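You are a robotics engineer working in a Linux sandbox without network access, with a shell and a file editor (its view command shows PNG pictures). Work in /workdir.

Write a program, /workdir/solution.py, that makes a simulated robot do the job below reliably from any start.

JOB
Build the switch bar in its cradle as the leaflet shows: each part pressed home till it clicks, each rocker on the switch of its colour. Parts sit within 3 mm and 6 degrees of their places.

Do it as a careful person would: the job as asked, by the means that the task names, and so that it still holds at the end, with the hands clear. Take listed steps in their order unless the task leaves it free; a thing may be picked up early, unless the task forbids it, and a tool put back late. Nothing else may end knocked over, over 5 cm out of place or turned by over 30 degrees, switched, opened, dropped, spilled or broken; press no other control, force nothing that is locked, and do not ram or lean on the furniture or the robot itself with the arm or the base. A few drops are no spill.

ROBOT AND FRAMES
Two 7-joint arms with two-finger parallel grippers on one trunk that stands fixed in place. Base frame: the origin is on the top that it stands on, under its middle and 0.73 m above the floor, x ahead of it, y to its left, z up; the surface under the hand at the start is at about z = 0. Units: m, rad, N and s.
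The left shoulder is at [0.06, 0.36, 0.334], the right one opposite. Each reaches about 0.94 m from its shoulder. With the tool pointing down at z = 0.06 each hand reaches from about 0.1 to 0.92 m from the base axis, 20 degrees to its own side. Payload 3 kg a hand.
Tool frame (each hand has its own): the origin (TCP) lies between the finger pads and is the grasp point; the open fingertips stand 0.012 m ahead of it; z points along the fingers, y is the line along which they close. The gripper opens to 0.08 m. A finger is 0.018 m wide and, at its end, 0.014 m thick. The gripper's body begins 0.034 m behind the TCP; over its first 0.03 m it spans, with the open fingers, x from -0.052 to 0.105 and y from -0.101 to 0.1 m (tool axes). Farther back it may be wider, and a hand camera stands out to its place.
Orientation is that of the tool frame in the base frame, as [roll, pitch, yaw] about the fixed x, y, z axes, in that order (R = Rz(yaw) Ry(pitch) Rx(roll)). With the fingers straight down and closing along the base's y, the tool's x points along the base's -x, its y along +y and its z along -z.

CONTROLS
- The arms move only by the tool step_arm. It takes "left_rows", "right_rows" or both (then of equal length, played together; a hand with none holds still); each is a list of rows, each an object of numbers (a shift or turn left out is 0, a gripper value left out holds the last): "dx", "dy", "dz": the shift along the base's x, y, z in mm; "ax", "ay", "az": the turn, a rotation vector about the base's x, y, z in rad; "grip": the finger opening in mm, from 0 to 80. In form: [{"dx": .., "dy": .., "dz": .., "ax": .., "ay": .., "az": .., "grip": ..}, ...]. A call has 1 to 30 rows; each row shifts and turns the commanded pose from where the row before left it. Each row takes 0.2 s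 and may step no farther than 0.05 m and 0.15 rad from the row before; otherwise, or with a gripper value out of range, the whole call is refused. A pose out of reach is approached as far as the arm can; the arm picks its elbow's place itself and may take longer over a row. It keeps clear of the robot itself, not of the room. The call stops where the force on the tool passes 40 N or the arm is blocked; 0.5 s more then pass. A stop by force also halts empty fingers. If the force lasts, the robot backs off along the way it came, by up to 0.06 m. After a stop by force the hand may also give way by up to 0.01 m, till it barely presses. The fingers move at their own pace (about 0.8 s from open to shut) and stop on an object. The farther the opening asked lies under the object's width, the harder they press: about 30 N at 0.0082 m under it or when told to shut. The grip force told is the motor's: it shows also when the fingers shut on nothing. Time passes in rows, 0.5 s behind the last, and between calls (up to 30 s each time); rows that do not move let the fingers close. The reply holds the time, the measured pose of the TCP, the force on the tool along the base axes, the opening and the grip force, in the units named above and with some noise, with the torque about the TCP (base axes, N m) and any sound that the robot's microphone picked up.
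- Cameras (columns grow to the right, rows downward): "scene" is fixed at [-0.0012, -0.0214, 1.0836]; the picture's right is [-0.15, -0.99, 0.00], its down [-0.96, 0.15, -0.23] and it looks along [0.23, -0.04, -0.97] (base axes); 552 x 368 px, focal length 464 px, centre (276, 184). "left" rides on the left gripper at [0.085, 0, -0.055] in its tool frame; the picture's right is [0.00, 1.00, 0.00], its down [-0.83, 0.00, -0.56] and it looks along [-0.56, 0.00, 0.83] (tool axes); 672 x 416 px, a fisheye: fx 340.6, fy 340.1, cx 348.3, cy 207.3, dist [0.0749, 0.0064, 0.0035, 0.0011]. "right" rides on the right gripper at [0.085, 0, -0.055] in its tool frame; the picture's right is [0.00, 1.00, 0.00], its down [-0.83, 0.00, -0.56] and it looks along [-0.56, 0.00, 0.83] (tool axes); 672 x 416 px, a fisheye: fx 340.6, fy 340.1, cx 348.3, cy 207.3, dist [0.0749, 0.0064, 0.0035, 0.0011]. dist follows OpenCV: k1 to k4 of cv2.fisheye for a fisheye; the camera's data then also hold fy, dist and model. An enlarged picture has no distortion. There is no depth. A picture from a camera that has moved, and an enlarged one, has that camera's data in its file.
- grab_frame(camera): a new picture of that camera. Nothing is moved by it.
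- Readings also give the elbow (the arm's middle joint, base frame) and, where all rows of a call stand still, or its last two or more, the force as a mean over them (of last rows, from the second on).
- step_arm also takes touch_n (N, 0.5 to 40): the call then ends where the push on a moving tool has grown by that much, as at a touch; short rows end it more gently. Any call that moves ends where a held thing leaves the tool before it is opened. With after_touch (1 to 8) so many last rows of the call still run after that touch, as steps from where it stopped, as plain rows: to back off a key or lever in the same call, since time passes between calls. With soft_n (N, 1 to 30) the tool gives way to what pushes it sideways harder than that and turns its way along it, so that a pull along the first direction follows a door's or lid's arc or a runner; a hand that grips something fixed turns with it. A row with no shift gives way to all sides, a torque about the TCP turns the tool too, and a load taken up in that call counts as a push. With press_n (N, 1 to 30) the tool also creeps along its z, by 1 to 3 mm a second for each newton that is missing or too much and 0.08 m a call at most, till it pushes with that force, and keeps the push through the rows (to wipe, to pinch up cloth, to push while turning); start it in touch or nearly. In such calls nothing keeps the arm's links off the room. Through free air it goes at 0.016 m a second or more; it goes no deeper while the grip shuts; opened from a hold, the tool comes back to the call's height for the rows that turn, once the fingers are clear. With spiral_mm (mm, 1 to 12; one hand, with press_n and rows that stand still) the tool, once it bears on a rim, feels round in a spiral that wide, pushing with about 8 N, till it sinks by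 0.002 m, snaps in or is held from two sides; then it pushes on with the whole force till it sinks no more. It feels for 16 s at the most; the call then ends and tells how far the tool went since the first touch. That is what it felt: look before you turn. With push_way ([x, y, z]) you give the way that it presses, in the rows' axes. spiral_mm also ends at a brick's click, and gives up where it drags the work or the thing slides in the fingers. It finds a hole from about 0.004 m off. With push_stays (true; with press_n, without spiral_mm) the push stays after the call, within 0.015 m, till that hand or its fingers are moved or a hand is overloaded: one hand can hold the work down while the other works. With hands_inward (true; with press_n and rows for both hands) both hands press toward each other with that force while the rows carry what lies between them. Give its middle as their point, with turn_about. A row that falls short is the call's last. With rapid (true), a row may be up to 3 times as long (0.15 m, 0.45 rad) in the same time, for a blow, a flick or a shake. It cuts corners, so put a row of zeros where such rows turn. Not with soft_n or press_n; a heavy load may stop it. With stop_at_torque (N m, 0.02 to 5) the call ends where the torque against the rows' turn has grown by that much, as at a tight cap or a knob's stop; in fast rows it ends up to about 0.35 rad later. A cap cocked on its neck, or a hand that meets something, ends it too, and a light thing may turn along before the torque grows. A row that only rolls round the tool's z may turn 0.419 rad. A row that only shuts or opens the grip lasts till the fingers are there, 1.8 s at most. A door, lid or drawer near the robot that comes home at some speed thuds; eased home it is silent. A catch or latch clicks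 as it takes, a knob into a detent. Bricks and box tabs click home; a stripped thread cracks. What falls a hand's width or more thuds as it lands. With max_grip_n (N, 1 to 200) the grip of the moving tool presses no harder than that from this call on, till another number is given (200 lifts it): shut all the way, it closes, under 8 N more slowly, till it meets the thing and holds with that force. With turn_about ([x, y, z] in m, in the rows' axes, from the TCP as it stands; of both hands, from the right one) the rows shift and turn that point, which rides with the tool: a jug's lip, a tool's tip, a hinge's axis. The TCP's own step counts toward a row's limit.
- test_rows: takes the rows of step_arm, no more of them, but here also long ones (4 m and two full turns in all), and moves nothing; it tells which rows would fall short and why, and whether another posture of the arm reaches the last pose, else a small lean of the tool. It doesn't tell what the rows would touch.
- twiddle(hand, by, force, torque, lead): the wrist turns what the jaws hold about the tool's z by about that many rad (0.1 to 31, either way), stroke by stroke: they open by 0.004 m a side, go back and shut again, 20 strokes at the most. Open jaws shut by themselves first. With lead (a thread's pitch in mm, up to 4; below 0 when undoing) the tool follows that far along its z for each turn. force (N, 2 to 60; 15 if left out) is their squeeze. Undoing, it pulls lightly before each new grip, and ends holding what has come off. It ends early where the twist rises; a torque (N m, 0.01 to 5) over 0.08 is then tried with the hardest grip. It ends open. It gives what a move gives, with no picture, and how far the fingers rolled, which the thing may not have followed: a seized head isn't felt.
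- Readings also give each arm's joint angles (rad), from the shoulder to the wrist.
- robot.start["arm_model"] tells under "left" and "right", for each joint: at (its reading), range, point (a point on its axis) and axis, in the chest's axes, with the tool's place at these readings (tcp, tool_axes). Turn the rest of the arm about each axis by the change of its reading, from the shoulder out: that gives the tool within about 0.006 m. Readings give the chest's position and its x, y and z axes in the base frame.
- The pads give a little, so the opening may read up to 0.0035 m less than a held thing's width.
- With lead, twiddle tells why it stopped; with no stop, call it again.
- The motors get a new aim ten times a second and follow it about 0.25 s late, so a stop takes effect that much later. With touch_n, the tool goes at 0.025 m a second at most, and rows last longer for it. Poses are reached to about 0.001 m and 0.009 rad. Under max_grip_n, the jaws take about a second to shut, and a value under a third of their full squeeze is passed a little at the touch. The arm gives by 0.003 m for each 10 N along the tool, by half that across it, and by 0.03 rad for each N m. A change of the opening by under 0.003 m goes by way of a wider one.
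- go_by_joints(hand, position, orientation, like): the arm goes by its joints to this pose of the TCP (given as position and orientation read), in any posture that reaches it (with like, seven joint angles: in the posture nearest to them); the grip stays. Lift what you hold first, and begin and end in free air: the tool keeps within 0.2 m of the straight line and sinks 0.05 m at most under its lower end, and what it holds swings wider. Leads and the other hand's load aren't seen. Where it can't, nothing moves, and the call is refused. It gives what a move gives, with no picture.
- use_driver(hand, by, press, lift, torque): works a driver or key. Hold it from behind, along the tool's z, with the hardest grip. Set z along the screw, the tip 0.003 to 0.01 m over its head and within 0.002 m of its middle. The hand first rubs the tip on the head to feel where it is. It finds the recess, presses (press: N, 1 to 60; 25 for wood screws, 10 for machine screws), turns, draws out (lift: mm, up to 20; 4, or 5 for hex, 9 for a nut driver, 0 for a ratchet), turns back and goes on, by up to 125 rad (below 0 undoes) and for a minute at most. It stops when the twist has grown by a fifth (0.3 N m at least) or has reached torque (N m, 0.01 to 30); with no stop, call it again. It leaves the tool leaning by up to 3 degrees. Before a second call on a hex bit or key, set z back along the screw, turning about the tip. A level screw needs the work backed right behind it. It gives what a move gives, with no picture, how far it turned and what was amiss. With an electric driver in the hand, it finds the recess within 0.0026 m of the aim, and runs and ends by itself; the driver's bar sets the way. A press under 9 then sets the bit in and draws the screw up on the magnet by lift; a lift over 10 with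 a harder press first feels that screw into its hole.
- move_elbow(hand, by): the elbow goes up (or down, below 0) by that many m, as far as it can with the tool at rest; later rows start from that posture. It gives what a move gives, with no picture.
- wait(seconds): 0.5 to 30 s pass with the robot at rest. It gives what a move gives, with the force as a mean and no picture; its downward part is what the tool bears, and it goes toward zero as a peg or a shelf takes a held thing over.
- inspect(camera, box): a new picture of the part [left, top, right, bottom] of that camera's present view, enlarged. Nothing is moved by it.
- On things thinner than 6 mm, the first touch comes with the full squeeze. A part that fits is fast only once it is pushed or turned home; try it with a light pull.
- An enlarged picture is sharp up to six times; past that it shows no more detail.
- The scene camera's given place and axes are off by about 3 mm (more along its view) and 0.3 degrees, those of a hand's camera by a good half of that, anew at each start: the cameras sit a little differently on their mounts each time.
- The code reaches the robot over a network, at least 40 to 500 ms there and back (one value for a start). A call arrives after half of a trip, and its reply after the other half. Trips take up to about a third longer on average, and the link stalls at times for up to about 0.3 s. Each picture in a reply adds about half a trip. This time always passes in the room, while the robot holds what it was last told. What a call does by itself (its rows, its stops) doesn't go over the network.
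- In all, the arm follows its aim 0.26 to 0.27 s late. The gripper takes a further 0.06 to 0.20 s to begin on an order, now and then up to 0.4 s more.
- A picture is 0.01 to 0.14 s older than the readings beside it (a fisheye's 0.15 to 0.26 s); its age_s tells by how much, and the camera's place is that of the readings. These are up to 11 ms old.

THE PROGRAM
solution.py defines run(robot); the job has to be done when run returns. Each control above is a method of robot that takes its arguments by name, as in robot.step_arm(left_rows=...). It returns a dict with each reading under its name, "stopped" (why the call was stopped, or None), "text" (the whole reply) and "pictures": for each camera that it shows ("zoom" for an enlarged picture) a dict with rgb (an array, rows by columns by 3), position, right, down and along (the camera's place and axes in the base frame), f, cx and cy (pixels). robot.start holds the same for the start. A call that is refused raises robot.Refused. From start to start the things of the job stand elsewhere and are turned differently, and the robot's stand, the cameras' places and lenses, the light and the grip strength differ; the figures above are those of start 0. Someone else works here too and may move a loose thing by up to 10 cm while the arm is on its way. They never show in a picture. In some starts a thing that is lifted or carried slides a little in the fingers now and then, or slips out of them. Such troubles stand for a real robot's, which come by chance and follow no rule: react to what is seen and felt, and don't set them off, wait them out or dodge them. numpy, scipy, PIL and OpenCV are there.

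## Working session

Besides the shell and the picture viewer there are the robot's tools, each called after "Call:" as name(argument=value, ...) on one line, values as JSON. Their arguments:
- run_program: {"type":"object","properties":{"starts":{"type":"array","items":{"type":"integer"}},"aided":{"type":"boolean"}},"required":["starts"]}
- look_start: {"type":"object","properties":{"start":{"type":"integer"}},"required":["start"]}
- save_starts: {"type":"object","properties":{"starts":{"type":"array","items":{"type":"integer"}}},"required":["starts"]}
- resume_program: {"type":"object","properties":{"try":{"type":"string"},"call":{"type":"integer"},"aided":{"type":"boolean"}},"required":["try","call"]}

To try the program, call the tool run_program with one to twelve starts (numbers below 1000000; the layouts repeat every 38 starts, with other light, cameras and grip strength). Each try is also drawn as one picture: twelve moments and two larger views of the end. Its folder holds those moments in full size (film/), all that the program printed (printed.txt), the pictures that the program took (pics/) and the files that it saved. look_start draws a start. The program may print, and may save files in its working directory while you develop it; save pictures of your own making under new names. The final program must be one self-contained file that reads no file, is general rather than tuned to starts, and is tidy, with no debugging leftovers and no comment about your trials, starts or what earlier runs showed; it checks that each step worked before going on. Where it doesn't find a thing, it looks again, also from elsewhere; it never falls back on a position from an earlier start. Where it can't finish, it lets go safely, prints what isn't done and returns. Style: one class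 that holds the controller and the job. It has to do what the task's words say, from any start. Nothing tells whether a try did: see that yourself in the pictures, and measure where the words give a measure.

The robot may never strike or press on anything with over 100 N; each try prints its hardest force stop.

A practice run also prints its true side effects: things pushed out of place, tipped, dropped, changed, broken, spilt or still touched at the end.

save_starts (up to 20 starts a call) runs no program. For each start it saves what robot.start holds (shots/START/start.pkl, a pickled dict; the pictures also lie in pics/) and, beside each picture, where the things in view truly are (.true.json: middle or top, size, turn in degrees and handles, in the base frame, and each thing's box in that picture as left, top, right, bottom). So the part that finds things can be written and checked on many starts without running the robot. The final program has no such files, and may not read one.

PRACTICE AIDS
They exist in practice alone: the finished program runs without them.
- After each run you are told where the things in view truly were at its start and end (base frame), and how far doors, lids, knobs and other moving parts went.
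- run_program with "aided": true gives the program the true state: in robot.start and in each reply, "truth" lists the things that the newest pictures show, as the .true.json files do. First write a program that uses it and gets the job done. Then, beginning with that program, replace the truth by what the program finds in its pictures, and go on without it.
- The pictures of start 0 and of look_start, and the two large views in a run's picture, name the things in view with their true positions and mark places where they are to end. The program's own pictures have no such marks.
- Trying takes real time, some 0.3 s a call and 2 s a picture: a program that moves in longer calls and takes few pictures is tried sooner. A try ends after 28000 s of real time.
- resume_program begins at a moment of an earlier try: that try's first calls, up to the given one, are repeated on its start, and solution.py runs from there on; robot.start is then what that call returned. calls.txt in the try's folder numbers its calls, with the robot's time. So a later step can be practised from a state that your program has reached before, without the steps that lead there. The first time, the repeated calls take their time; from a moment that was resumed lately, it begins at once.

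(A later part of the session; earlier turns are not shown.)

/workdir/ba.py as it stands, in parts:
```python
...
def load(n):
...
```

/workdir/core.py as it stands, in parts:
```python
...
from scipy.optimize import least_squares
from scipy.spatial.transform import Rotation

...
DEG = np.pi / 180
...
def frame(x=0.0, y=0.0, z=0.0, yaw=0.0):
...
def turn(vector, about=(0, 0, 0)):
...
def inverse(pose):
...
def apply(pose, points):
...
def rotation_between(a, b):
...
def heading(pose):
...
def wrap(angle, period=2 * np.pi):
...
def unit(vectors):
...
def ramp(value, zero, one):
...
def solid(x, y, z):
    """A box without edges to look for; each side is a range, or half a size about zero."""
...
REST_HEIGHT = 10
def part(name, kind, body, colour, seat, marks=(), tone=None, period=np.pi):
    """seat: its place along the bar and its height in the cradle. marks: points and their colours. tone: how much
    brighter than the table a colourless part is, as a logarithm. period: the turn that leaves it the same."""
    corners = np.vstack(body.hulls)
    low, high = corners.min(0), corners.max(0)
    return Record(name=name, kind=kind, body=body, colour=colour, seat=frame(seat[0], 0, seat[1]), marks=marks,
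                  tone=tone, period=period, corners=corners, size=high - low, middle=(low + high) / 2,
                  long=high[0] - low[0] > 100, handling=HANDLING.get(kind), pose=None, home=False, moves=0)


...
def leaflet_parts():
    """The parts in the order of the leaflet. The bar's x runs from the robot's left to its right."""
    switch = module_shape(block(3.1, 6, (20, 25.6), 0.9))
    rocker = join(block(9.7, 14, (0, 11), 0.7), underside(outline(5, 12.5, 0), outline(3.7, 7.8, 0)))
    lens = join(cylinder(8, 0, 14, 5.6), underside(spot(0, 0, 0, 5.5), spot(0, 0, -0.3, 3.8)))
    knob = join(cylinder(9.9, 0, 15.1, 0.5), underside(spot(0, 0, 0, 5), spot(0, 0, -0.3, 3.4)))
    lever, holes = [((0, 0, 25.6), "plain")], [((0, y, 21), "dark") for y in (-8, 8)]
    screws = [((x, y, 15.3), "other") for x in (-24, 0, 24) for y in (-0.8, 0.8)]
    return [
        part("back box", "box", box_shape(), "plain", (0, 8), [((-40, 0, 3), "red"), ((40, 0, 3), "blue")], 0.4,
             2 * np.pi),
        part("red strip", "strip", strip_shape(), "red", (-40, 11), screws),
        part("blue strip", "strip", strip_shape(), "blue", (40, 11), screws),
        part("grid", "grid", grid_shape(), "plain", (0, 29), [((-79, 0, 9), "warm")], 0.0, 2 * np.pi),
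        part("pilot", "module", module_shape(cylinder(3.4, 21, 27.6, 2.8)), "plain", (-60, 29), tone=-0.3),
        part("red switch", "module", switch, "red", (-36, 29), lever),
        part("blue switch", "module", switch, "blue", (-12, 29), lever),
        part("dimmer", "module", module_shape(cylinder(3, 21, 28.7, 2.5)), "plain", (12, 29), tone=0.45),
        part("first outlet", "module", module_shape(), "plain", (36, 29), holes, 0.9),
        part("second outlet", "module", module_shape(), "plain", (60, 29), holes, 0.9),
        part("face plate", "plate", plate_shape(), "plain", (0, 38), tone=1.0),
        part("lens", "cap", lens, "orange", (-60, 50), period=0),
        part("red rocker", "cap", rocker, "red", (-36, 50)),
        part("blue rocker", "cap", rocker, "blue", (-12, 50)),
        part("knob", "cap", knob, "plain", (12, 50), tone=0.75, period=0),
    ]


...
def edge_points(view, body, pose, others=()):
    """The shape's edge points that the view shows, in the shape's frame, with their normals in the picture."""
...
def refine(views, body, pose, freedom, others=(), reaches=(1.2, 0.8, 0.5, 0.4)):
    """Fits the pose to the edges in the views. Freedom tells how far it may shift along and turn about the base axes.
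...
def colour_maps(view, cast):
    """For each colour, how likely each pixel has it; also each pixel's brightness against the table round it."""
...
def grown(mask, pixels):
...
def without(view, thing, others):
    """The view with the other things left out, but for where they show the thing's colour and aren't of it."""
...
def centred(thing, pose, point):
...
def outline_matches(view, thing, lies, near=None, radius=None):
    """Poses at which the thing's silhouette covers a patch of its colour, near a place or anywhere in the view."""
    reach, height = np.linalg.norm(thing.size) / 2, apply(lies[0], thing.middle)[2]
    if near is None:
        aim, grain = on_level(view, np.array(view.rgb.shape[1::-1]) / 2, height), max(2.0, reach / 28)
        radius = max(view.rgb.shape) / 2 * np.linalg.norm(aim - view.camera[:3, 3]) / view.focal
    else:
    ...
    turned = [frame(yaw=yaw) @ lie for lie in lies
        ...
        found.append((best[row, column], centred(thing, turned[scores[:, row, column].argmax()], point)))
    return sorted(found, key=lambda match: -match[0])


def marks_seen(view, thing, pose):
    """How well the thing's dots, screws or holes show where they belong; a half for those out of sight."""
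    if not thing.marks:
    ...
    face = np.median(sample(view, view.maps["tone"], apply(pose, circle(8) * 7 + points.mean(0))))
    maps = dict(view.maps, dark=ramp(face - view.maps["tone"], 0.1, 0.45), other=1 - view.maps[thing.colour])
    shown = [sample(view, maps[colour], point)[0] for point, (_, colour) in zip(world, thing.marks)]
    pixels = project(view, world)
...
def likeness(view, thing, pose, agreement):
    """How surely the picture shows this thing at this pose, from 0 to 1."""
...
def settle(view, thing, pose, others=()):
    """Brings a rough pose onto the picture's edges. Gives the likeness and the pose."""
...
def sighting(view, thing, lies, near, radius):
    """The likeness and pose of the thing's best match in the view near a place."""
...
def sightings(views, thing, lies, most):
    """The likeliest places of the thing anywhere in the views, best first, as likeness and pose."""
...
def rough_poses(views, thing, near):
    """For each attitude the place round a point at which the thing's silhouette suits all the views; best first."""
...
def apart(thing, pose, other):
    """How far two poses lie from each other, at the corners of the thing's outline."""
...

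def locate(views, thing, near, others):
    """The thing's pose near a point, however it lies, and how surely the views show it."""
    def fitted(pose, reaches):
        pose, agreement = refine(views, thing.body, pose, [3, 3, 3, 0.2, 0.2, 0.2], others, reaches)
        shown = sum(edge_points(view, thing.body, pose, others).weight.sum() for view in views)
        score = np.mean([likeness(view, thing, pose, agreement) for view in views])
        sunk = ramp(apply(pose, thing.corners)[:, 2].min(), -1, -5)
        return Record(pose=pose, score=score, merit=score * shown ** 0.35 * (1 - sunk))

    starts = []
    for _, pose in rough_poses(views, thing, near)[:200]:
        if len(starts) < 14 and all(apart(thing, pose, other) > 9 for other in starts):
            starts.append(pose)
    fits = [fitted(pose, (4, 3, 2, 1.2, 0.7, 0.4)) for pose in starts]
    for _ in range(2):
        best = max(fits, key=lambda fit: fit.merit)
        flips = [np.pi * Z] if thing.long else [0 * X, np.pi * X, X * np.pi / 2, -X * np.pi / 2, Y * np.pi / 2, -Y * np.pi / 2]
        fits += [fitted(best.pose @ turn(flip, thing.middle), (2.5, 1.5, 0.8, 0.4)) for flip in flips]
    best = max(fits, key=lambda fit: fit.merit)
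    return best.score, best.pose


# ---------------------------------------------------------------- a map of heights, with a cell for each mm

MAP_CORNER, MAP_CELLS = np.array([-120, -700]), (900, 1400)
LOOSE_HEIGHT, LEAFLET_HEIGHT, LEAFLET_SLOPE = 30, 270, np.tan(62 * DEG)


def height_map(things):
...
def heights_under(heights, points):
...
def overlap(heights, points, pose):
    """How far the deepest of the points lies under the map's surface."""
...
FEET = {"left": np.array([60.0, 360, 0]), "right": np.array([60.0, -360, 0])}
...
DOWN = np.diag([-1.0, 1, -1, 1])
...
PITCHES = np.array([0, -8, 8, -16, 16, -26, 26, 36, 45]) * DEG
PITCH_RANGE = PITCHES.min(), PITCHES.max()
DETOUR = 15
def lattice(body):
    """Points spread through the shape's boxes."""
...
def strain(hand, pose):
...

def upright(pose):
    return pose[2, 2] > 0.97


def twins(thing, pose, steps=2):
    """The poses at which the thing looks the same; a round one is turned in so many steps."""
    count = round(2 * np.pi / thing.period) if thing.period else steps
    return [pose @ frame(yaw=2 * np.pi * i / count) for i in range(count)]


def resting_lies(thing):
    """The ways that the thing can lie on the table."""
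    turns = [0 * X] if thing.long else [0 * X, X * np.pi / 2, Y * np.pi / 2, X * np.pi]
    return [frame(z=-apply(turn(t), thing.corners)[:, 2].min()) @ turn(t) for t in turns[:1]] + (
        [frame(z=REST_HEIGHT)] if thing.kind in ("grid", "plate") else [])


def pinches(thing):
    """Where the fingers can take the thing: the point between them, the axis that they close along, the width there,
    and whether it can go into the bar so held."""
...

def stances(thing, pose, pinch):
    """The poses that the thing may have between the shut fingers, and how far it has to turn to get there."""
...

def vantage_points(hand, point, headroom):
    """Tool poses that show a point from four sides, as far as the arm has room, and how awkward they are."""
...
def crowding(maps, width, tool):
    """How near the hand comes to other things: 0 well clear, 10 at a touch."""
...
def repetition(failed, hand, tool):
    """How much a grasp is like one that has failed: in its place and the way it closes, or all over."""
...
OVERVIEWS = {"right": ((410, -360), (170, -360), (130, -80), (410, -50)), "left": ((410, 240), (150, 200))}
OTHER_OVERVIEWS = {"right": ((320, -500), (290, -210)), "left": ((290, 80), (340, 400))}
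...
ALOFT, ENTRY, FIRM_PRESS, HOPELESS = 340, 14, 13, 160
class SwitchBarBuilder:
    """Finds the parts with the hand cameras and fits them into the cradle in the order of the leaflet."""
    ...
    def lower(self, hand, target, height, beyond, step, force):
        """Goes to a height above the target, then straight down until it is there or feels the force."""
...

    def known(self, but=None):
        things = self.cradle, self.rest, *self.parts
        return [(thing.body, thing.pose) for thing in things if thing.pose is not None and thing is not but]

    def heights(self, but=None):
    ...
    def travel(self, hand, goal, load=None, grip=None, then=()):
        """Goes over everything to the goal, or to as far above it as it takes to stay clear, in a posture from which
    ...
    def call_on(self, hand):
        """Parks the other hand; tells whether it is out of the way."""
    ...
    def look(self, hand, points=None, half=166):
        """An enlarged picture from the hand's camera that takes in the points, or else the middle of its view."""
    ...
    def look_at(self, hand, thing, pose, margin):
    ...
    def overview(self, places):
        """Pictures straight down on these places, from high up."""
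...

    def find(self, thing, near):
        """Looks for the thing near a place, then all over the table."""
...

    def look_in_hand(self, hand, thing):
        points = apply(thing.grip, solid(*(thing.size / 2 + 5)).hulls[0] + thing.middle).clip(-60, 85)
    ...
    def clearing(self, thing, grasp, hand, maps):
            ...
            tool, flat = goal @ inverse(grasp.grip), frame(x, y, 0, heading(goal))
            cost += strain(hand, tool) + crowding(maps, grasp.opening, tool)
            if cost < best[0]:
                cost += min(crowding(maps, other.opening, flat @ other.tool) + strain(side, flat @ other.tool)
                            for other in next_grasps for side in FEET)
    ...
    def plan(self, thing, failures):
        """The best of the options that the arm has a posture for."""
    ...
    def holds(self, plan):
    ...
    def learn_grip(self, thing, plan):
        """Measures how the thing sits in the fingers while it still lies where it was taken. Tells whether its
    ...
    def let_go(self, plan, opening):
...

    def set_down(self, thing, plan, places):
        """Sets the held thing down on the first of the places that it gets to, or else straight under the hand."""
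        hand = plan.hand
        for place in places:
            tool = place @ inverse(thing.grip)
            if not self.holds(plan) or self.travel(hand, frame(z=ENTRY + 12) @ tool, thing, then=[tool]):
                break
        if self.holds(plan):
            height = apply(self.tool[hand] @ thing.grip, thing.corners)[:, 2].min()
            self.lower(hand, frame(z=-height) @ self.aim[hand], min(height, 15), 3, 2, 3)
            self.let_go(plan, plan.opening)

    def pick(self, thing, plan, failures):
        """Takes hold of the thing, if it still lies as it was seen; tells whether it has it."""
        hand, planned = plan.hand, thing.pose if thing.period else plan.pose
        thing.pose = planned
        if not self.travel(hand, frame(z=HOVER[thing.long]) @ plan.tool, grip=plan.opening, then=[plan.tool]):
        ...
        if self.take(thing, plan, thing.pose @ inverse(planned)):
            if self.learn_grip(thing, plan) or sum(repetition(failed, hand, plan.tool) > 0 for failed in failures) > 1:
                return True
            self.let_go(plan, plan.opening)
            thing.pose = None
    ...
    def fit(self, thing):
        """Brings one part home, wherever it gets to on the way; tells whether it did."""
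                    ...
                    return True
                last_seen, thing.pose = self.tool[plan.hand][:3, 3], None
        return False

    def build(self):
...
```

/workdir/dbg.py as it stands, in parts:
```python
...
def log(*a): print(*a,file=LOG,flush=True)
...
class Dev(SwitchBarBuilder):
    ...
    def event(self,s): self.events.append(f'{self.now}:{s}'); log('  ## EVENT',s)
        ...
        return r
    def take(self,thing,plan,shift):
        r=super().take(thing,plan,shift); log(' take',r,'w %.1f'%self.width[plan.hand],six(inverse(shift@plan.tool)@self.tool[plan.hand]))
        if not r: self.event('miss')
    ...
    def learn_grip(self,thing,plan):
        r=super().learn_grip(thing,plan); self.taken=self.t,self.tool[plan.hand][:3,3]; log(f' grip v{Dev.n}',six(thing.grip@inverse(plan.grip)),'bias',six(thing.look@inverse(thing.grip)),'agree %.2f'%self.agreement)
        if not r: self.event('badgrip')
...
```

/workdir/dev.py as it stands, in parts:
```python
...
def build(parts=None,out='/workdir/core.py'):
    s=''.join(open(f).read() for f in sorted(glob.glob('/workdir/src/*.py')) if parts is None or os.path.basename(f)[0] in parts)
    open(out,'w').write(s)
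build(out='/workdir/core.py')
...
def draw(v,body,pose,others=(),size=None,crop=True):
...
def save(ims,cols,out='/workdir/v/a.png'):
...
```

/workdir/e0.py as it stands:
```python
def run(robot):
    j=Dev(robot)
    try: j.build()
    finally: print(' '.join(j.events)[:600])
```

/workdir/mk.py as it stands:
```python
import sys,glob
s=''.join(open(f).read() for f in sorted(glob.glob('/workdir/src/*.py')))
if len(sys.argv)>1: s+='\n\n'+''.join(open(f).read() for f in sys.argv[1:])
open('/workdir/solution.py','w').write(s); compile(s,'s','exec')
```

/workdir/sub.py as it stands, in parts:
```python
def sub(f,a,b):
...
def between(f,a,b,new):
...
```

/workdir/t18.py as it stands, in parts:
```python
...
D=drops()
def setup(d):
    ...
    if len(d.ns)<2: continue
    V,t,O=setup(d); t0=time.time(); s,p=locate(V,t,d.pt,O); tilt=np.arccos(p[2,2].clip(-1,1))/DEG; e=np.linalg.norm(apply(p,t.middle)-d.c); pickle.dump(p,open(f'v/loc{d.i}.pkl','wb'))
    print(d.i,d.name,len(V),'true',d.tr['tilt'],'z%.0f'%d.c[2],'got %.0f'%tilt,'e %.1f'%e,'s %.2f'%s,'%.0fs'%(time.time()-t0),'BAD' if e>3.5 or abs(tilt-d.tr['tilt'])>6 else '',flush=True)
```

```bash
cd /workdir; export OMP_NUM_THREADS=1 OPENBLAS_NUM_THREADS=1; cp -r src v/src_before_find; cat > ed6.py <<'E'
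from sub import *
sub('g','''def upright(pose):
    return pose[2, 2] > 0.97
''','''def upright(pose):
    return pose[2, 2] > np.cos(3.5 * DEG)


def levelled(thing, pose, floor):
    """The thing standing exactly upright at this height, where it is."""
    return frame(*apply(pose, thing.middle)[:2], floor, heading(pose))
''')
between('g','def resting_lies(thing):','def pinches','''def resting_lies(thing):
    """The ways that the thing can lie on the table or the rest."""
    if thing.long:
        return [frame(), frame(z=REST_HEIGHT)]
    tilts = map(turn, (0 * X, X * np.pi / 2, Y * np.pi / 2, X * np.pi))
    return [frame(z=-apply(tilt, thing.corners)[:, 2].min()) @ tilt for tilt in tilts]


''')
between('g','def stances(thing, pose, pinch):','def vantage_points','''def stances(thing, pose, pinch, axis):
    """The poses that the thing may have between the shut fingers, and how far they have to turn it to get there."""
    if thing.period == 0 and abs(pose[2, 2]) < 0.97:
        return [(pose @ frame(yaw=np.arctan2(pose[2, 1], pose[2, 0]) - np.pi * (pose[2, 0] < 0)), 0)]
    if thing.period == 0:
        return [(pose @ frame(yaw=spin * DEG), 0) for spin in range(0, 180, 15)]
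    closing, middle = pose[:3, :3] @ axis, apply(pose, pinch)
    slant = np.arcsin(np.clip(closing[2], -1, 1))
    pose = turn(unit(np.cross(Z, closing)) * slant, middle) @ pose
    skews = np.array([0] if thing.long else [0, -15, 15, -30, 30]) * DEG
    return [(turn(Z * skew, middle) @ pose, np.hypot(skew, slant)) for skew in skews if abs(slant) < 0.7]


def grasps(thing, pose):
    """The ways to take the thing where it lies. A fitting grasp is one that can also put it into the bar. The roll is
    how the hand has to turn it so that it ends nearer to upright when it is set down."""
    leans = [(0, 0)] + [(s * a * DEG, -s * b) for s in (-1, 1) for a, b in ((7, 0), (9, 7)) if thing.kind == "plate"]
    rooms = (3,) if thing.kind == "grid" else (6, 3)
    for pinch, axis, width, fitting in pinches(thing):
        for (lying, skew), side in itertools.product(stances(thing, pose, pinch, axis), (-1, 1)):
            closing, middle = side * lying[:3, :3] @ axis, apply(lying, pinch)
            level = frame(*middle, np.arctan2(-closing[0], closing[1]))
            tipped = np.arctan2(lying[:3, 2] @ level[:3, 0], lying[2, 2])
            floor = apply(pose, thing.corners)[:, 2].min() + 1.4
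            if abs(tipped) < 0.6:
                floor = max(floor - 0.8, middle[2] - pinch[2] + thing.handling.tips)
            pitches = [np.clip(tipped, *PITCH_RANGE)] if thing.long else PITCHES
            span = width / np.cos(skew) + 18 * np.tan(abs(skew))
            for pitch, (lean, aside), room in itertools.product(pitches, leans, rooms):
                dip = 12.3 * np.cos(pitch) + 9 * abs(np.sin(pitch))
                tool = level @ frame(z=max(0, floor + dip - middle[2])) @ turn(X * lean) @ turn(Y * pitch) @ DOWN
                roll = righting_roll(tipped, pitch)
                direct = fitting and upright(pose) and skew < 4 * DEG and abs(pitch - tipped) < 20 * DEG
                cost = ((pitch - tipped * (abs(tipped) < 0.6)) / DEG / 16) ** 2 * (1 if upright(pose) else 0.2)
                cost += (abs(lean) + abs(skew)) / DEG / 5 + abs(aside) / 5 + (6 - room) / 2 + 5 * any(pinch[:2])
                cost += 0 if direct else DETOUR if roll is not None else 3 * DETOUR
                yield Record(pose=lying, level=level, tool=frame(*level[:3, 1] * aside) @ tool, pitch=pitch, width=width,
                             grip=inverse(tool) @ lying, opening=round(min(80, span + 2 * (room + abs(aside)))),
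                             roll=roll or 0.0, fitting=direct, cost=cost)


def righting_roll(tipped, pitch):
    """The roll that brings a tipped thing upright, or an overturned one onto its side; None if it is too far."""
    for end in [0] if abs(tipped) < 2.1 else [np.pi / 2, -np.pi / 2]:
        wanted = wrap(end - tipped)
        roll = np.clip(pitch + wanted, *PITCH_RANGE) - pitch
        if abs(wanted - roll) < 0.38:
            return roll
    return None


''')
between('e','def locate(',None,'''def locate(views, thing, near, others):
    """How surely the views show the thing near a point, and its pose there, however it lies."""
    ground, points = height_map(others), np.vstack([thing.corners, lattice(thing.body)])
    support = grown(ground, 3)

    def fitted(pose, reaches):
        pose, agreement = refine(views, thing.body, pose, [3, 3, 3, 0.2, 0.2, 0.2], others, reaches)
        shown = sum(edge_points(view, thing.body, pose, others).weight.sum() for view in views)
        score = np.mean([likeness(view, thing, pose, agreement) for view in views])
        unrest = max(-apply(pose, points)[:, 2].min(), -overlap(support, points, pose))
        return Record(pose=pose, score=score,
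                      merit=score * shown ** 0.35 * (0.3 + ramp(unrest, 5, 1.5)) * (1 + 0.2 * upright(pose)))

    starts = []
    for _, pose in rough_poses(views, thing, near)[:200]:
        if len(starts) < 14 and all(apart(thing, pose, other) > 9 for other in starts):
            starts.append(pose)
    fits = [fitted(pose, (4, 3, 2, 1.2, 0.7, 0.4)) for pose in starts]
    flips = [np.pi * Z] if thing.long else [0 * X, np.pi * X] + [a * np.pi / 2 for a in (X, -X, Y, -Y)]
    for _ in range(2):
        best = max(fits, key=lambda fit: fit.merit).pose
        starts = [best @ turn(flip, thing.middle) for flip in flips]
        starts += [centred(thing, frame(yaw=heading(best)), apply(best, thing.middle))]
        fits += [fitted(pose, (2.5, 1.5, 0.8, 0.4)) for pose in starts]
    best = max(fits, key=lambda fit: fit.merit)
    return best.score, best.pose
''')
sub('e','''key=lambda match: -match[0])



def attitudes''','''key=lambda match: -match[0])


def attitudes''')
sub('c','pose=None, home=False, moves=0)','pose=None, home=False, moves=0,\n                  likeness=1.0)')
sub('h','''    def known(self, but=None):
        things = self.cradle, self.rest, *self.parts
        return [(thing.body, thing.pose) for thing in things if thing.pose is not None and thing is not but]
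''','''    def things(self, but=None):
        return [thing for thing in (self.cradle, self.rest, *self.parts) if thing.pose is not None and thing is not but]

    def known(self, but=None):
        return [(thing.body, thing.pose) for thing in self.things(but)]
''')
between('h','    def find(self, thing, near):','    def look_in_hand','''    def close_view(self, view, thing):
        view.maps = colour_maps(view, self.cast[view.hand])
        return without(view, thing, self.things(thing))

    def examine(self, thing, point):
        """Looks at a point from four sides. Gives how surely the thing lies there, and its pose."""
        headroom, reach, views = self.headroom(), np.linalg.norm(thing.size) / 2 + 12, []
        tours = {hand: vantage_points(hand, point, headroom) for hand in FEET}
        hand = min(FEET, key=lambda side: tours[side][0])
        for tool in tours[hand][1] if self.call_on(hand) else ():
            if self.travel(hand, tool, grip=80):
                views.append(self.close_view(self.look(hand, point + solid(reach, reach, 15).hulls[0]), thing))
        if len(views) < 2:
            return 0.0, None
        near = [(body, pose) for body, pose in self.known() if np.linalg.norm(pose[:2, 3] - point[:2]) < 240]
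        score, pose = locate(views, thing, point, near)
        for floor in (0, REST_HEIGHT) if thing.long else (0,):
            if apart(thing, pose, levelled(thing, pose, floor)) < 3:
                pose = levelled(thing, pose, floor)
        return score, pose

    def find(self, thing, near):
        """Looks for the thing near a place, then farther and farther off, and then takes fainter likenesses too."""
        def doubted(match):
            return match[0] * (0.4 if heights_under(self.clutter, apply(match[1], thing.middle)) > 5 else 1)

        thing.pose, tried, matches = None, [], []
        spots = [(hand, spot) for places in (OVERVIEWS, OTHER_OVERVIEWS) for hand in places for spot in places[hand]]
        for count, (hand, spot) in enumerate(sorted(spots, key=lambda pair: np.linalg.norm(pair[1] - near[:2])), 1):
            view = without(self.overview({hand: [spot]})[0], thing, self.things())
            suspects = [match for match in sightings([view], thing, resting_lies(thing), 8) if doubted(match) > 0.02
                        and all(np.linalg.norm(apply(match[1], thing.middle) - point) > 20 for point in tried)]
            if suspects and doubted(max(suspects, key=doubted)) > 0.15 / count:
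                tried.append(apply(max(suspects, key=doubted)[1], thing.middle))
                matches += [match for match in [self.examine(thing, tried[-1])] if match[0]]
            if matches and doubted(max(matches, key=doubted)) > 0.35 / count:
                thing.likeness, thing.pose = max(matches, key=doubted)
                if heights_under(self.clutter, apply(thing.pose, thing.middle)) > 5:
                    self.clutter[grown(height_map([(thing.body, thing.pose)]), 10) > 0] = 0
                return True
        return False

    def look_closely(self, hand, thing):
        """Corrects the thing's pose from the hand above it; tells whether it is there."""
        view, before = self.close_view(self.look_at(hand, thing, thing.pose, 14), thing), thing.pose
        score, pose = settle(view, thing, before)
        if upright(before) or score < thing.likeness / 2:
            score, pose = max((score, pose), sighting(view, thing, [before], apply(before, thing.middle), 12),
                              key=lambda match: match[0])
        if score < min(0.3, thing.likeness / 3):
            return False
        if thing.period == 0 and abs(pose[2, 2]) > 0.99:
            pose = frame(*(pose - before)[:3, 3]) @ before
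        thing.pose = min(twins(thing, pose), key=lambda twin: np.linalg.norm(rotation_between(before, twin)))
        return True

''')
sub('h','''            cost += strain(hand, tool) + crowding(maps, grasp.opening, tool)
''','''            cost += strain(hand, tool) + crowding(maps, grasp.opening, tool)
            cost += 5 * max(0, overlap(maps[2], lattice(thing.body), goal))
''')
between('h','    def set_down(self, thing, plan, places):','    def pick(','''    def set_down(self, thing, plan, places):
        """Sets the held thing down on the first of the places that it gets to, or else straight under the hand."""
        hand, thing.pose = plan.hand, None
        for place in places:
            tool = place @ inverse(thing.grip)
            if not self.holds(plan) or self.travel(hand, frame(z=ENTRY + 12) @ tool, thing, then=[tool]):
                break
        if self.holds(plan):
            height = apply(self.tool[hand] @ thing.grip, thing.corners)[:, 2].min()
            self.lower(hand, frame(z=-height) @ self.aim[hand], min(height, 15), 3, 2, 3)
            pose, thing.moves = self.tool[hand] @ thing.grip, thing.moves + 1
            if self.holds(plan) and upright(plan.pose) and apart(thing, pose, levelled(thing, pose, 0)) < 3:
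                thing.pose, thing.likeness = levelled(thing, pose, 0), 1.0
            self.let_go(plan, plan.opening)

''')
sub('h','''            if self.learn_grip(thing, plan) or sum(repetition(failed, hand, plan.tool) > 0 for failed in failures) > 1:
                return True
''','''            if not plan.seats:
                thing.grip = plan.grip
                return True
            if self.learn_grip(thing, plan) or sum(repetition(failed, hand, plan.tool) > 0 for failed in failures) > 1:
                return True
''')
sub('h','''                last_seen, thing.pose = self.tool[plan.hand][:3, 3], None
''','''                last_seen = self.tool[plan.hand][:3, 3]
''')
E
python ed6.py
cat > src/i_run.py <<'E'


def run(robot):
    SwitchBarBuilder(robot).build()
E
python t18.py h0 > v/o1 & python t18.py h1 > v/o2; wait; sort -n v/o1 v/o2 | grep BAD
```

```text
3 lens 4 true 0 z15 got 105 e 1.8 s 0.12 13s BAD
13 face plate 4 true 18 z32 got 15 e 6.4 s 0.27 9s BAD
27 red switch 4 true 90 z14 got 170 e 1.3 s 0.05 15s BAD
35 face plate 4 true 18 z39 got 17 e 8.8 s 0.43 12s BAD
49 first outlet 4 true 0 z19 got 134 e 10.6 s 0.16 13s BAD
65 knob 4 true 180 z8 got 2 e 0.5 s 0.44 12s BAD
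75 second outlet 4 true 0 z19 got 48 e 14.9 s 0.03 13s BAD
77 blue switch 4 true 90 z16 got 175 e 2.3 s 0.06 15s BAD
79 first outlet 4 true 0 z19 got 56 e 27.8 s 0.00 13s BAD
81 face plate 4 true 0 z31 got 0 e 7.4 s 0.47 13s BADTraceback (most recent call last):
  File "/workdir/t18.py", line 1, in <module>
    from t16 import *
  File "/workdir/t16.py", line 1, in <module>
    from dev import *
  File "/workdir/dev.py", line 7, in <module>
    np.set_printoptions(suppress=True,precision=2,linewidth=200)
    ^^
NameError: name 'np' is not defined
```

```bash
cd /workdir; export OMP_NUM_THREADS=1 OPENBLAS_NUM_THREADS=1; python - <<'E'
from sub import *
sub('e','''    maps = dict(view.maps, dark=ramp(face - view.maps["tone"], 0.1, 0.45), other=1 - view.maps[thing.colour])
''','''    dark = ramp(face - view.maps["tone"], 0.1, 0.45)
    maps = dict(view.maps, dark=dark, even=1 - dark, other=1 - view.maps[thing.colour])
''')
sub('c','''(12, 50), tone=0.75, period=0)''','''(12, 50), [((0, 0, 15.1), "even")], 0.75, 0)''')
sub('dev.py',"    open(out,'w').write(s)","    open(out+str(os.getpid()),'w').write(s); os.replace(out+str(os.getpid()),out)")
E
python t18.py 65 19 50 1 > v/o2 & python t18.py h0 > v/o1; wait; sort -n v/o1 | grep BAD; cat v/o2; cat t2.py
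```

```text
0 knob 4 true 0 z16 got 21 e 26.6 s 0.00 10s BAD
6 pilot 4 true 90 z11 got 1 e 8.6 s 0.18 13s BAD
12 back box 4 true 10 z27 got 3 e 8.9 s 0.29 11s BAD
18 blue rocker 4 true 180 z6 got 1 e 0.7 s 0.89 9s BAD
22 red rocker 4 true 20 z11 got 85 e 1.4 s 0.07 12s BAD
26 knob 4 true 180 z16 got 69 e 30.8 s 0.00 11s BAD
38 blue strip 4 true 90 z5 got 83 e 0.4 s 0.67 17s BAD
48 lens 4 true 0 z7 got 117 e 0.8 s 0.70 14s BAD
54 red rocker 4 true 180 z6 got 0 e 0.6 s 0.93 9s BAD
64 dimmer 4 true 61 z26 got 44 e 33.7 s 0.00 12s BAD
74 knob 4 true 71 z16 got 145 e 20.9 s 0.00 14s BAD
82 grid 4 true 4 z40 got 29 e 15.1 s 0.13 15s BAD
84 pilot 4 true 90 z11 got 93 e 5.1 s 0.33 12s BAD
92 blue rocker 4 true 180 z6 got 1 e 0.3 s 0.91 13s BAD
65 knob 4 true 180 z8 got 60 e 3.6 s 0.30 10s BAD
19 knob 4 true 90 z10 got 21 e 0.5 s 0.52 11s BAD
50 knob 4 true 0 z8 got 0 e 1.1 s 0.79 12s 
1 blue strip 4 true 90 z5 got 85 e 1.1 s 0.74 13s 
from dev import *
import time,lay
NAMES={'back box':'grey back box','red strip':'red terminal strip','blue strip':'blue terminal strip','grid':'black grid','pilot':'black pilot module','red switch':'red switch module','blue switch':'blue switch module','dimmer':'grey dimmer module','first outlet':'white outlet module','second outlet':'white outlet module','face plate':'white face plate','lens':'orange lens','red rocker':'red rocker','blue rocker':'blue rocker','knob':'cream dimmer knob'}
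def views(s):
    D=glob.glob(f'runs/0*_start{s}')[0]; V=[loadv(f'{D}/s{i}') for i in range(6)]
    for W in (V[:4],V[4:]):
        c=colour_cast(W)
        for v in W: v.maps=colour_maps(v,c)
    return V
if __name__=='__main__':
  cv2.setNumThreads(1)
  for s in map(int,sys.argv[1:]):
    t0=time.time(); V=views(s); L=lay.layout(s-38); o=[]; mn=1;worst=0;ALL={}
    C=sightings(V,cradle_part(),[frame()],4); ALL['cradle']=C
    for t in leaflet_parts():
        if t.name=='second outlet': continue
        S=sightings(V,t,[frame(z=10 if t.kind in('grid','plate') else 0)],14 if t.kind=='module' and t.colour=='plain' else 6); ALL[t.name]=S
        T=[x for x in L if x['name']==NAMES[t.name]]
        err=lambda p,x:(np.linalg.norm(p[:2,3]-np.array(x['centre'][:2])*1000),abs(wrap(heading(p)-x['yaw']*DEG,t.period))/DEG if t.period else 0)
        good=[max([(sc,)+err(p,x) for sc,p in S if err(p,x)[0]<8]+[(0,0,0)]) for x in T]
        bad=max([(sc,tuple(p[:2,3].round())) for sc,p in S if min(err(p,x)[0] for x in T)>=8]+[(0,())])
        g=min(good); mn=min(mn,g[0]); worst=max(worst,g[1])
        if g[0]<.4 or bad[0]>g[0]-.05 or g[1]>6 or g[2]>4: o.append(f'{t.name} {np.array(g)} bad {bad[0]:.2f}{np.array(bad[1])}')
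    pickle.dump(ALL,open(f'v/sight{s}.pkl','wb'))
    c=C[0][1]; b=max([sc for sc,p in C if np.linalg.norm(p[:2,3]-c[:2,3])>8]+[0])
    print(s,f'{time.time()-t0:.0f}s cr {C[0][0]:.2f}/{b:.2f} {c[0,3]:.0f},{c[1,3]:.0f},{heading(c)/DEG:.0f} min {mn:.2f} err {worst:.1f}',' | '.join(o),flush=True)
```

```bash
cd /workdir; export OMP_NUM_THREADS=1 OPENBLAS_NUM_THREADS=1; python - <<'E'
from sub import *
sub('e','''    dark = ramp(face - view.maps["tone"], 0.1, 0.45)
    maps = dict(view.maps, dark=dark, even=1 - dark, other=1 - view.maps[thing.colour])
''','''    maps = dict(view.maps, dark=ramp(face - view.maps["tone"], 0.1, 0.45), other=1 - view.maps[thing.colour])
''')
sub('c','''(12, 50), [((0, 0, 15.1), "even")], 0.75, 0)''','''(12, 50), tone=0.75, period=0)''')
sub('a','from scipy.spatial.transform','from scipy.spatial import ConvexHull\nfrom scipy.spatial.transform')
between('e','def locate(',None,'''def rested(thing, pose):
    """The pose with the thing tipped onto the nearest of the faces that it can rest on."""
    faces = ConvexHull(thing.corners - thing.middle).equations
    normals, depths = faces[:, :3], faces[:, 3]
    steady = normals[(depths - normals * depths[:, None] @ normals.T).max(1) < 0.05] @ pose[:3, :3].T
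    down = steady[steady[:, 2].argmin()]
    return turn(unit(np.cross(Z, down)) * np.arccos(min(-down[2], 1)), apply(pose, thing.middle)) @ pose


def locate(views, thing, near, others):
    """How surely the views show the thing near a point, and its pose there, however it lies."""
    support, points = grown(height_map(others), 3), np.vstack([thing.corners, lattice(thing.body)])

    def fits_from(pose, reaches):
        for tilt in (0.2, 0):
            pose, agreement = refine(views, thing.body, pose, [3, 3, 3, tilt, tilt, 0.2], others, reaches)
            shown = sum(edge_points(view, thing.body, pose, others).weight.sum() for view in views)
            score = np.mean([likeness(view, thing, pose, agreement) for view in views])
            unrest = max(-apply(pose, points)[:, 2].min(), -overlap(support, points, pose))
            yield Record(pose=pose, score=score, merit=score * shown ** 0.35 * (1.3 - tilt - ramp(unrest, 1.5, 5)))
            pose, reaches = rested(thing, pose), reaches[-4:]

    starts = []
    for _, pose in rough_poses(views, thing, near)[:200]:
        if len(starts) < 14 and all(apart(thing, pose, other) > 9 for other in starts):
            starts.append(pose)
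    fits = [fit for pose in starts for fit in fits_from(pose, (4, 3, 2, 1.2, 0.7, 0.4))]
    flips = [np.pi * Z] if thing.long else [0 * X, np.pi * X] + [a * np.pi / 2 for a in (X, -X, Y, -Y)]
    for _ in range(2):
        best = max(fits, key=lambda fit: fit.merit).pose
        starts = [best @ turn(flip, thing.middle) for flip in flips]
        starts += [centred(thing, frame(yaw=heading(best)), apply(best, thing.middle))]
        fits += [fit for pose in starts for fit in fits_from(pose, (2.5, 1.5, 0.8, 0.4))]
    best = max(fits, key=lambda fit: fit.merit)
    return best.score, best.pose
''')
E
python t18.py h0 > v/o1 & python t18.py h1 > v/o2; wait; sort -n v/o1 v/o2 | grep BAD; cat v/o1 v/o2 | wc -l
```

```text
Still running in the background as job /tmp/bash_jobs.1000/91c2e22fad82 (pid 15278).
```

```bash
cd /workdir; cat /tmp/bash_jobs.1000/91c2e22fad82/stdout /tmp/bash_jobs.1000/91c2e22fad82/stderr
```

```text
0 knob 4 true 0 z16 got 21 e 26.6 s 0.00 23s BAD
3 lens 4 true 0 z15 got 113 e 1.2 s 0.07 20s BAD
12 back box 4 true 10 z27 got 0 e 6.2 s 0.33 16s BAD
13 face plate 4 true 18 z32 got 15 e 6.4 s 0.27 17s BAD
22 red rocker 4 true 20 z11 got 90 e 2.0 s 0.07 21s BAD
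26 knob 4 true 180 z16 got 69 e 30.8 s 0.00 21s BAD
27 red switch 4 true 90 z14 got 180 e 2.3 s 0.05 24s BAD
33 blue switch 4 true 75 z17 got 90 e 3.1 s 0.08 25s BAD
35 face plate 4 true 18 z39 got 17 e 8.8 s 0.43 16s BAD
48 lens 4 true 0 z7 got 157 e 1.4 s 0.63 27s BAD
49 first outlet 4 true 0 z19 got 134 e 10.6 s 0.16 17s BAD
64 dimmer 4 true 61 z26 got 44 e 33.7 s 0.00 18s BAD
74 knob 4 true 71 z16 got 145 e 20.9 s 0.00 18s BAD
75 second outlet 4 true 0 z19 got 48 e 14.9 s 0.03 16s BAD
77 blue switch 4 true 90 z16 got 180 e 2.4 s 0.05 22s BAD
79 first outlet 4 true 0 z19 got 56 e 27.8 s 0.00 18s BAD
81 face plate 4 true 0 z31 got 0 e 7.4 s 0.47 17s BAD
82 grid 4 true 4 z40 got 29 e 15.1 s 0.13 22s BAD
88 lens 4 true 0 z7 got 180 e 0.7 s 0.63 27s BAD
83
```

```bash
cd /workdir; export OMP_NUM_THREADS=1 OPENBLAS_NUM_THREADS=1; cat > t20.py <<'E'
from t18 import *
ims=[]
for i in (48,88,25,39):
    d=D[i]; V,t,O=setup(d); p=pickle.load(open(f'v/loc{d.i}.pkl','rb'))
    u,a=refine(V,t.body,frame(*d.c[:2]),[3,3,3,0,0,0],O,(2.5,1.5,.8,.4))
    for q in (u,p):
        _,a=refine(V,t.body,q,[.01,.01,.01,0,0,0],O,(.4,))
        print(i,q[:3,3],'agree %.2f'%a,[round(likeness(v,t,q,a),2) for v in V],sum(edge_points(v,t.body,q,O).weight.sum() for v in V))
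        ims+=[draw(v,t.body,q,O,size=190) for v in V]
save(ims,8)
E
python t20.py
```

```text
48 [256.33 135.66  -0.5 ] agree 0.75 [np.float64(0.79), np.float64(0.79), np.float64(0.79), np.float64(0.79)] 120.0
48 [257.26 136.44  12.4 ] agree 0.60 [np.float64(0.66), np.float64(0.66), np.float64(0.62), np.float64(0.57)] 250.5
88 [220.01 172.6    0.1 ] agree 0.82 [np.float64(0.85), np.float64(0.85), np.float64(0.85), np.float64(0.85)] 117.0
88 [220.12 172.67  13.36] agree 0.62 [np.float64(0.66), np.float64(0.67), np.float64(0.67), np.float64(0.67)] 253.0
25 [430.24 121.12   1.04] agree 0.59 [np.float64(0.42), np.float64(0.46), np.float64(0.61), np.float64(0.57)] 83.0
25 [434.67 120.42  13.57] agree 0.86 [np.float64(0.61), np.float64(0.7), np.float64(0.84), np.float64(0.87)] 209.0
39 [269.49  92.4    0.74] agree 0.67 [np.float64(0.72), np.float64(0.72), np.float64(0.67), np.float64(0.54)] 104.0
39 [265.26  87.03   7.99] agree 0.83 [np.float64(0.85), np.float64(0.86), np.float64(0.85), np.float64(0.68)] 170.0
```

View /workdir/v/a.png

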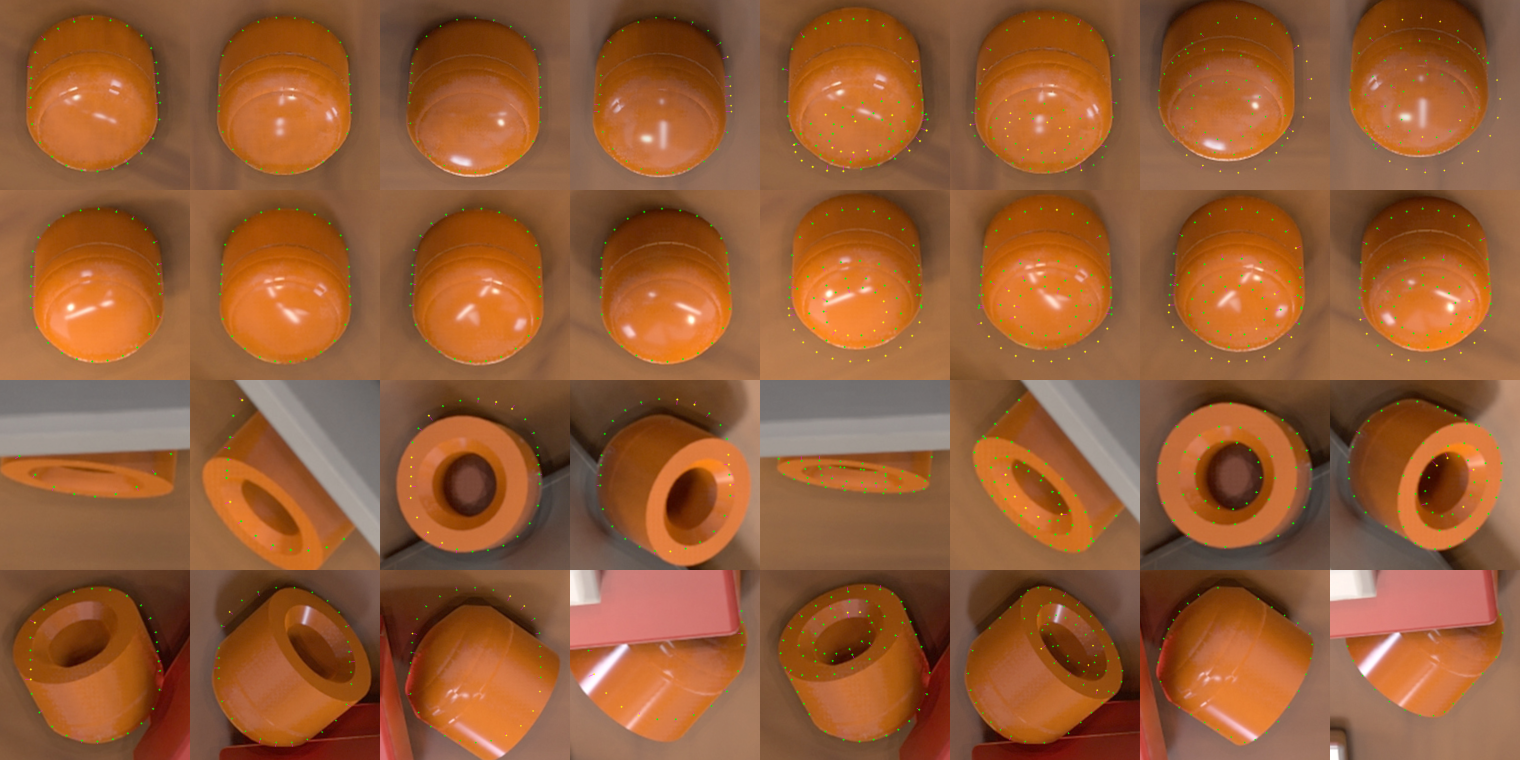

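```bash
cd /workdir; export OMP_NUM_THREADS=1 OPENBLAS_NUM_THREADS=1; cat > t21.py <<'E'
from t18 import *
for d in D:
    if d.name not in('lens','knob','red rocker','blue rocker','first outlet','second outlet') or d.tr['tilt'] not in (0,180) or d.c[2]>11.5 or len(d.ns)<2: continue
    V,t,O=setup(d); p=pickle.load(open(f'v/loc{d.i}.pkl','rb')); o=[]
    for f in (0,1):
        q=centred(t,frame(yaw=heading(p))@turn(X*np.pi*((d.tr['tilt']>90)^f)),d.c)
        q,a=refine(V,t.body,q,[3,3,3,0,0,.2],O,(2.5,1.5,.8,.4)); o.append((np.mean([likeness(v,t,q,a) for v in V]),a,sum(edge_points(v,t.body,q,O).weight.sum() for v in V)))
    o=np.array(o); print(d.i,d.name,d.tr['tilt'],o[0],o[1],'| logratio s %.2f n %.2f'%(np.log(o[0,0]/o[1,0]),np.log(o[0,2]/o[1,2])))
E
python t21.py
```

```text
18 blue rocker 180 [  0.84   0.81 384.  ] [  0.89   0.87 200.  ] | logratio s -0.05 n 0.65
28 red rocker 180 [  0.86   0.84 365.5 ] [  0.89   0.87 181.5 ] | logratio s -0.03 n 0.70
30 blue rocker 180 [  0.81   0.79 281.5 ] [  0.8    0.77 143.5 ] | logratio s 0.02 n 0.67
37 blue rocker 180 [  0.05   0.83 346.  ] [  0.06   0.89 162.  ] | logratio s -0.06 n 0.76
48 lens 0 [  0.4   0.3 119. ] [  0.57   0.54 251.  ] | logratio s -0.34 n -0.75
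50 knob 0 [  0.78   0.85 159.  ] [  0.51   0.5  271.  ] | logratio s 0.42 n -0.53
52 second outlet 180 [  0.5    0.67 187.5 ] [  0.19   0.4  212.  ] | logratio s 0.95 n -0.12
54 red rocker 180 [  0.88   0.86 371.5 ] [  0.93   0.92 187.5 ] | logratio s -0.06 n 0.68
62 red rocker 180 [  0.8    0.76 359.  ] [  0.82   0.79 175.  ] | logratio s -0.02 n 0.72
65 knob 180 [  0.38   0.5  274.  ] [  0.39   0.51 162.  ] | logratio s -0.02 n 0.53
80 blue rocker 180 [  0.85   0.82 378.  ] [  0.89   0.87 194.  ] | logratio s -0.05 n 0.67
83 first outlet 180 [  0.58   0.82 197.  ] [  0.19   0.47 230.  ] | logratio s 1.10 n -0.15
85 second outlet 180 [  0.51   0.7  193.5 ] [  0.18   0.42 221.  ] | logratio s 1.06 n -0.13
88 lens 0 [  0.74   0.7  118.  ] [  0.65   0.61 249.5 ] | logratio s 0.13 n -0.75
92 blue rocker 180 [  0.84   0.82 371.5 ] [  0.91   0.9  187.5 ] | logratio s -0.08 n 0.68
93 red rocker 0 [  0.79   0.8  179.5 ] [  0.51   0.45 364.  ] | logratio s 0.44 n -0.71
```

```bash
cd /workdir; export OMP_NUM_THREADS=1 OPENBLAS_NUM_THREADS=1; python - <<'E'
from sub import *
sub('e','shown ** 0.35','shown ** 0.2')
sub('dbg.py',"r=super().take(thing,plan,shift); log(","r=super().take(thing,plan,shift); self.taken=self.t,self.tool[plan.hand][:3,3]; log(")
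sub('dbg.py',"    def take(self","""    def examine(self,thing,point):
        s,p=super().examine(thing,point); log(f' examine v{Dev.n}',point,'%.2f'%s,*((apply(p,thing.middle),'tilt %.0f'%(np.arccos(p[2,2].clip(-1,1))/DEG)) if s else ()))
        if s and not upright(p): self.event('tilt%.0f'%(np.arccos(p[2,2].clip(-1,1))/DEG))
        return s,p
    def take(self""")
E
cat t5.py; python t2.py 38 40 44 50 57 63 70 & python t2.py 39 41 47 53 60 66 74; wait
```

```text
from t4 import *
import time
def builder(s):
    V,c,P=scene(s); j=SwitchBarBuilder.__new__(SwitchBarBuilder); j.cradle,j.parts,j.rest=c,P,rest_part(); j.bar=c.pose; j.working=None; j.call_on=lambda h:True; j.verdict=lambda *a:""
    r=[t.pose[:2,3] for t in P if t.kind in('grid','plate')]; j.rest.pose=frame(*np.mean(r,0),0,np.arctan2(*(r[1]-r[0])[::-1]))
    j.clutter=clutter_map(V,j.known()); return j
if __name__=='__main__':
  for s in map(int,sys.argv[1:]):
    j=builder(s); o=[]; t0=time.time()
    for t in j.parts:
        p=j.plan(t,[])
        if p is None: o.append(f'{t.name} NONE {t.pose[:2,3].round()}')
        elif p.total>9: o.append(f'{t.name} {t.pose[0,3]:.0f},{t.pose[1,3]:.0f} {p.total:.0f}{"D" if p.seats else "R"}{p.hand[0]} s{strain(p.hand,p.tool):.0f} g{p.cost:.0f} p{p.pitch/DEG:.0f}')
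        t.pose=j.bar@t.seat
    print(s-38,'%.0fs'%(time.time()-t0),' | '.join(o),flush=True)
38 17s cr 0.91/0.13 295,-58,90 min 0.73 err 1.9 
39 17s cr 0.91/0.18 298,-11,90 min 0.75 err 3.8 
40 22s cr 0.93/0.12 294,-10,90 min 0.85 err 2.0 
41 22s cr 0.89/0.22 295,-110,90 min 0.78 err 2.7 
47 17s cr 0.91/0.17 296,-108,90 min 0.72 err 2.1 
44 21s cr 0.91/0.13 298,-61,90 min 0.85 err 3.4 
53 18s cr 0.82/0.20 296,-10,90 min 0.73 err 4.4 
50 19s cr 0.92/0.19 294,-57,90 min 0.82 err 3.0 
60 18s cr 0.84/0.12 296,-10,90 min 0.81 err 3.9 
57 18s cr 0.91/0.17 296,-109,90 min 0.61 err 2.5 
66 17s cr 0.93/0.12 295,-61,90 min 0.79 err 1.8 
63 16s cr 0.90/0.09 296,-10,90 min 0.80 err 1.4 
74 13s cr 0.76/0.24 246,91,90 min 0.82 err 2.4 
70 16s cr 0.88/0.24 296,-8,90 min 0.78 err 3.0 
```

```bash
cd /workdir; export OMP_NUM_THREADS=1 OPENBLAS_NUM_THREADS=1; python t5.py 74 71 57 47 & python t5.py 56 52 42 54; wait; python mk.py dbg.py e0.py
```

```text
18 20s red strip 171,-307 81Rl s53 g26 p-8 | blue strip 228,-489 14Dr s9 g0 p0 | red rocker 391,-268 17Rl s0 g15 p0
36 35s pilot 71,239 73Rr s43 g29 p-26 | dimmer 153,287 58Rr s28 g29 p-26 | second outlet 541,245 17Rl s0 g15 p-8 | blue rocker 73,35 21Rr s2 g18 p-26
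14 15s face plate 490,-219 28Dl s0 g3 p0 | blue rocker 190,-368 42Rl s19 g21 p-26
33 16s back box 101,-180 24Rl s3 g20 p0 | blue strip 350,8 21Rr s0 g19 p16
4 19s red strip 126,-218 25Rl s2 g21 p-16
19 18s blue switch 583,156 26Rl s0 g23 p0 | knob 50,-227 35Rl s16 g18 p-26
16 19s pilot 113,205 20Rr s2 g16 p-16
9 19s blue strip 173,-198 17Rl s0 g15 p0 | blue rocker 192,-51 17Rl s0 g15 p0
```

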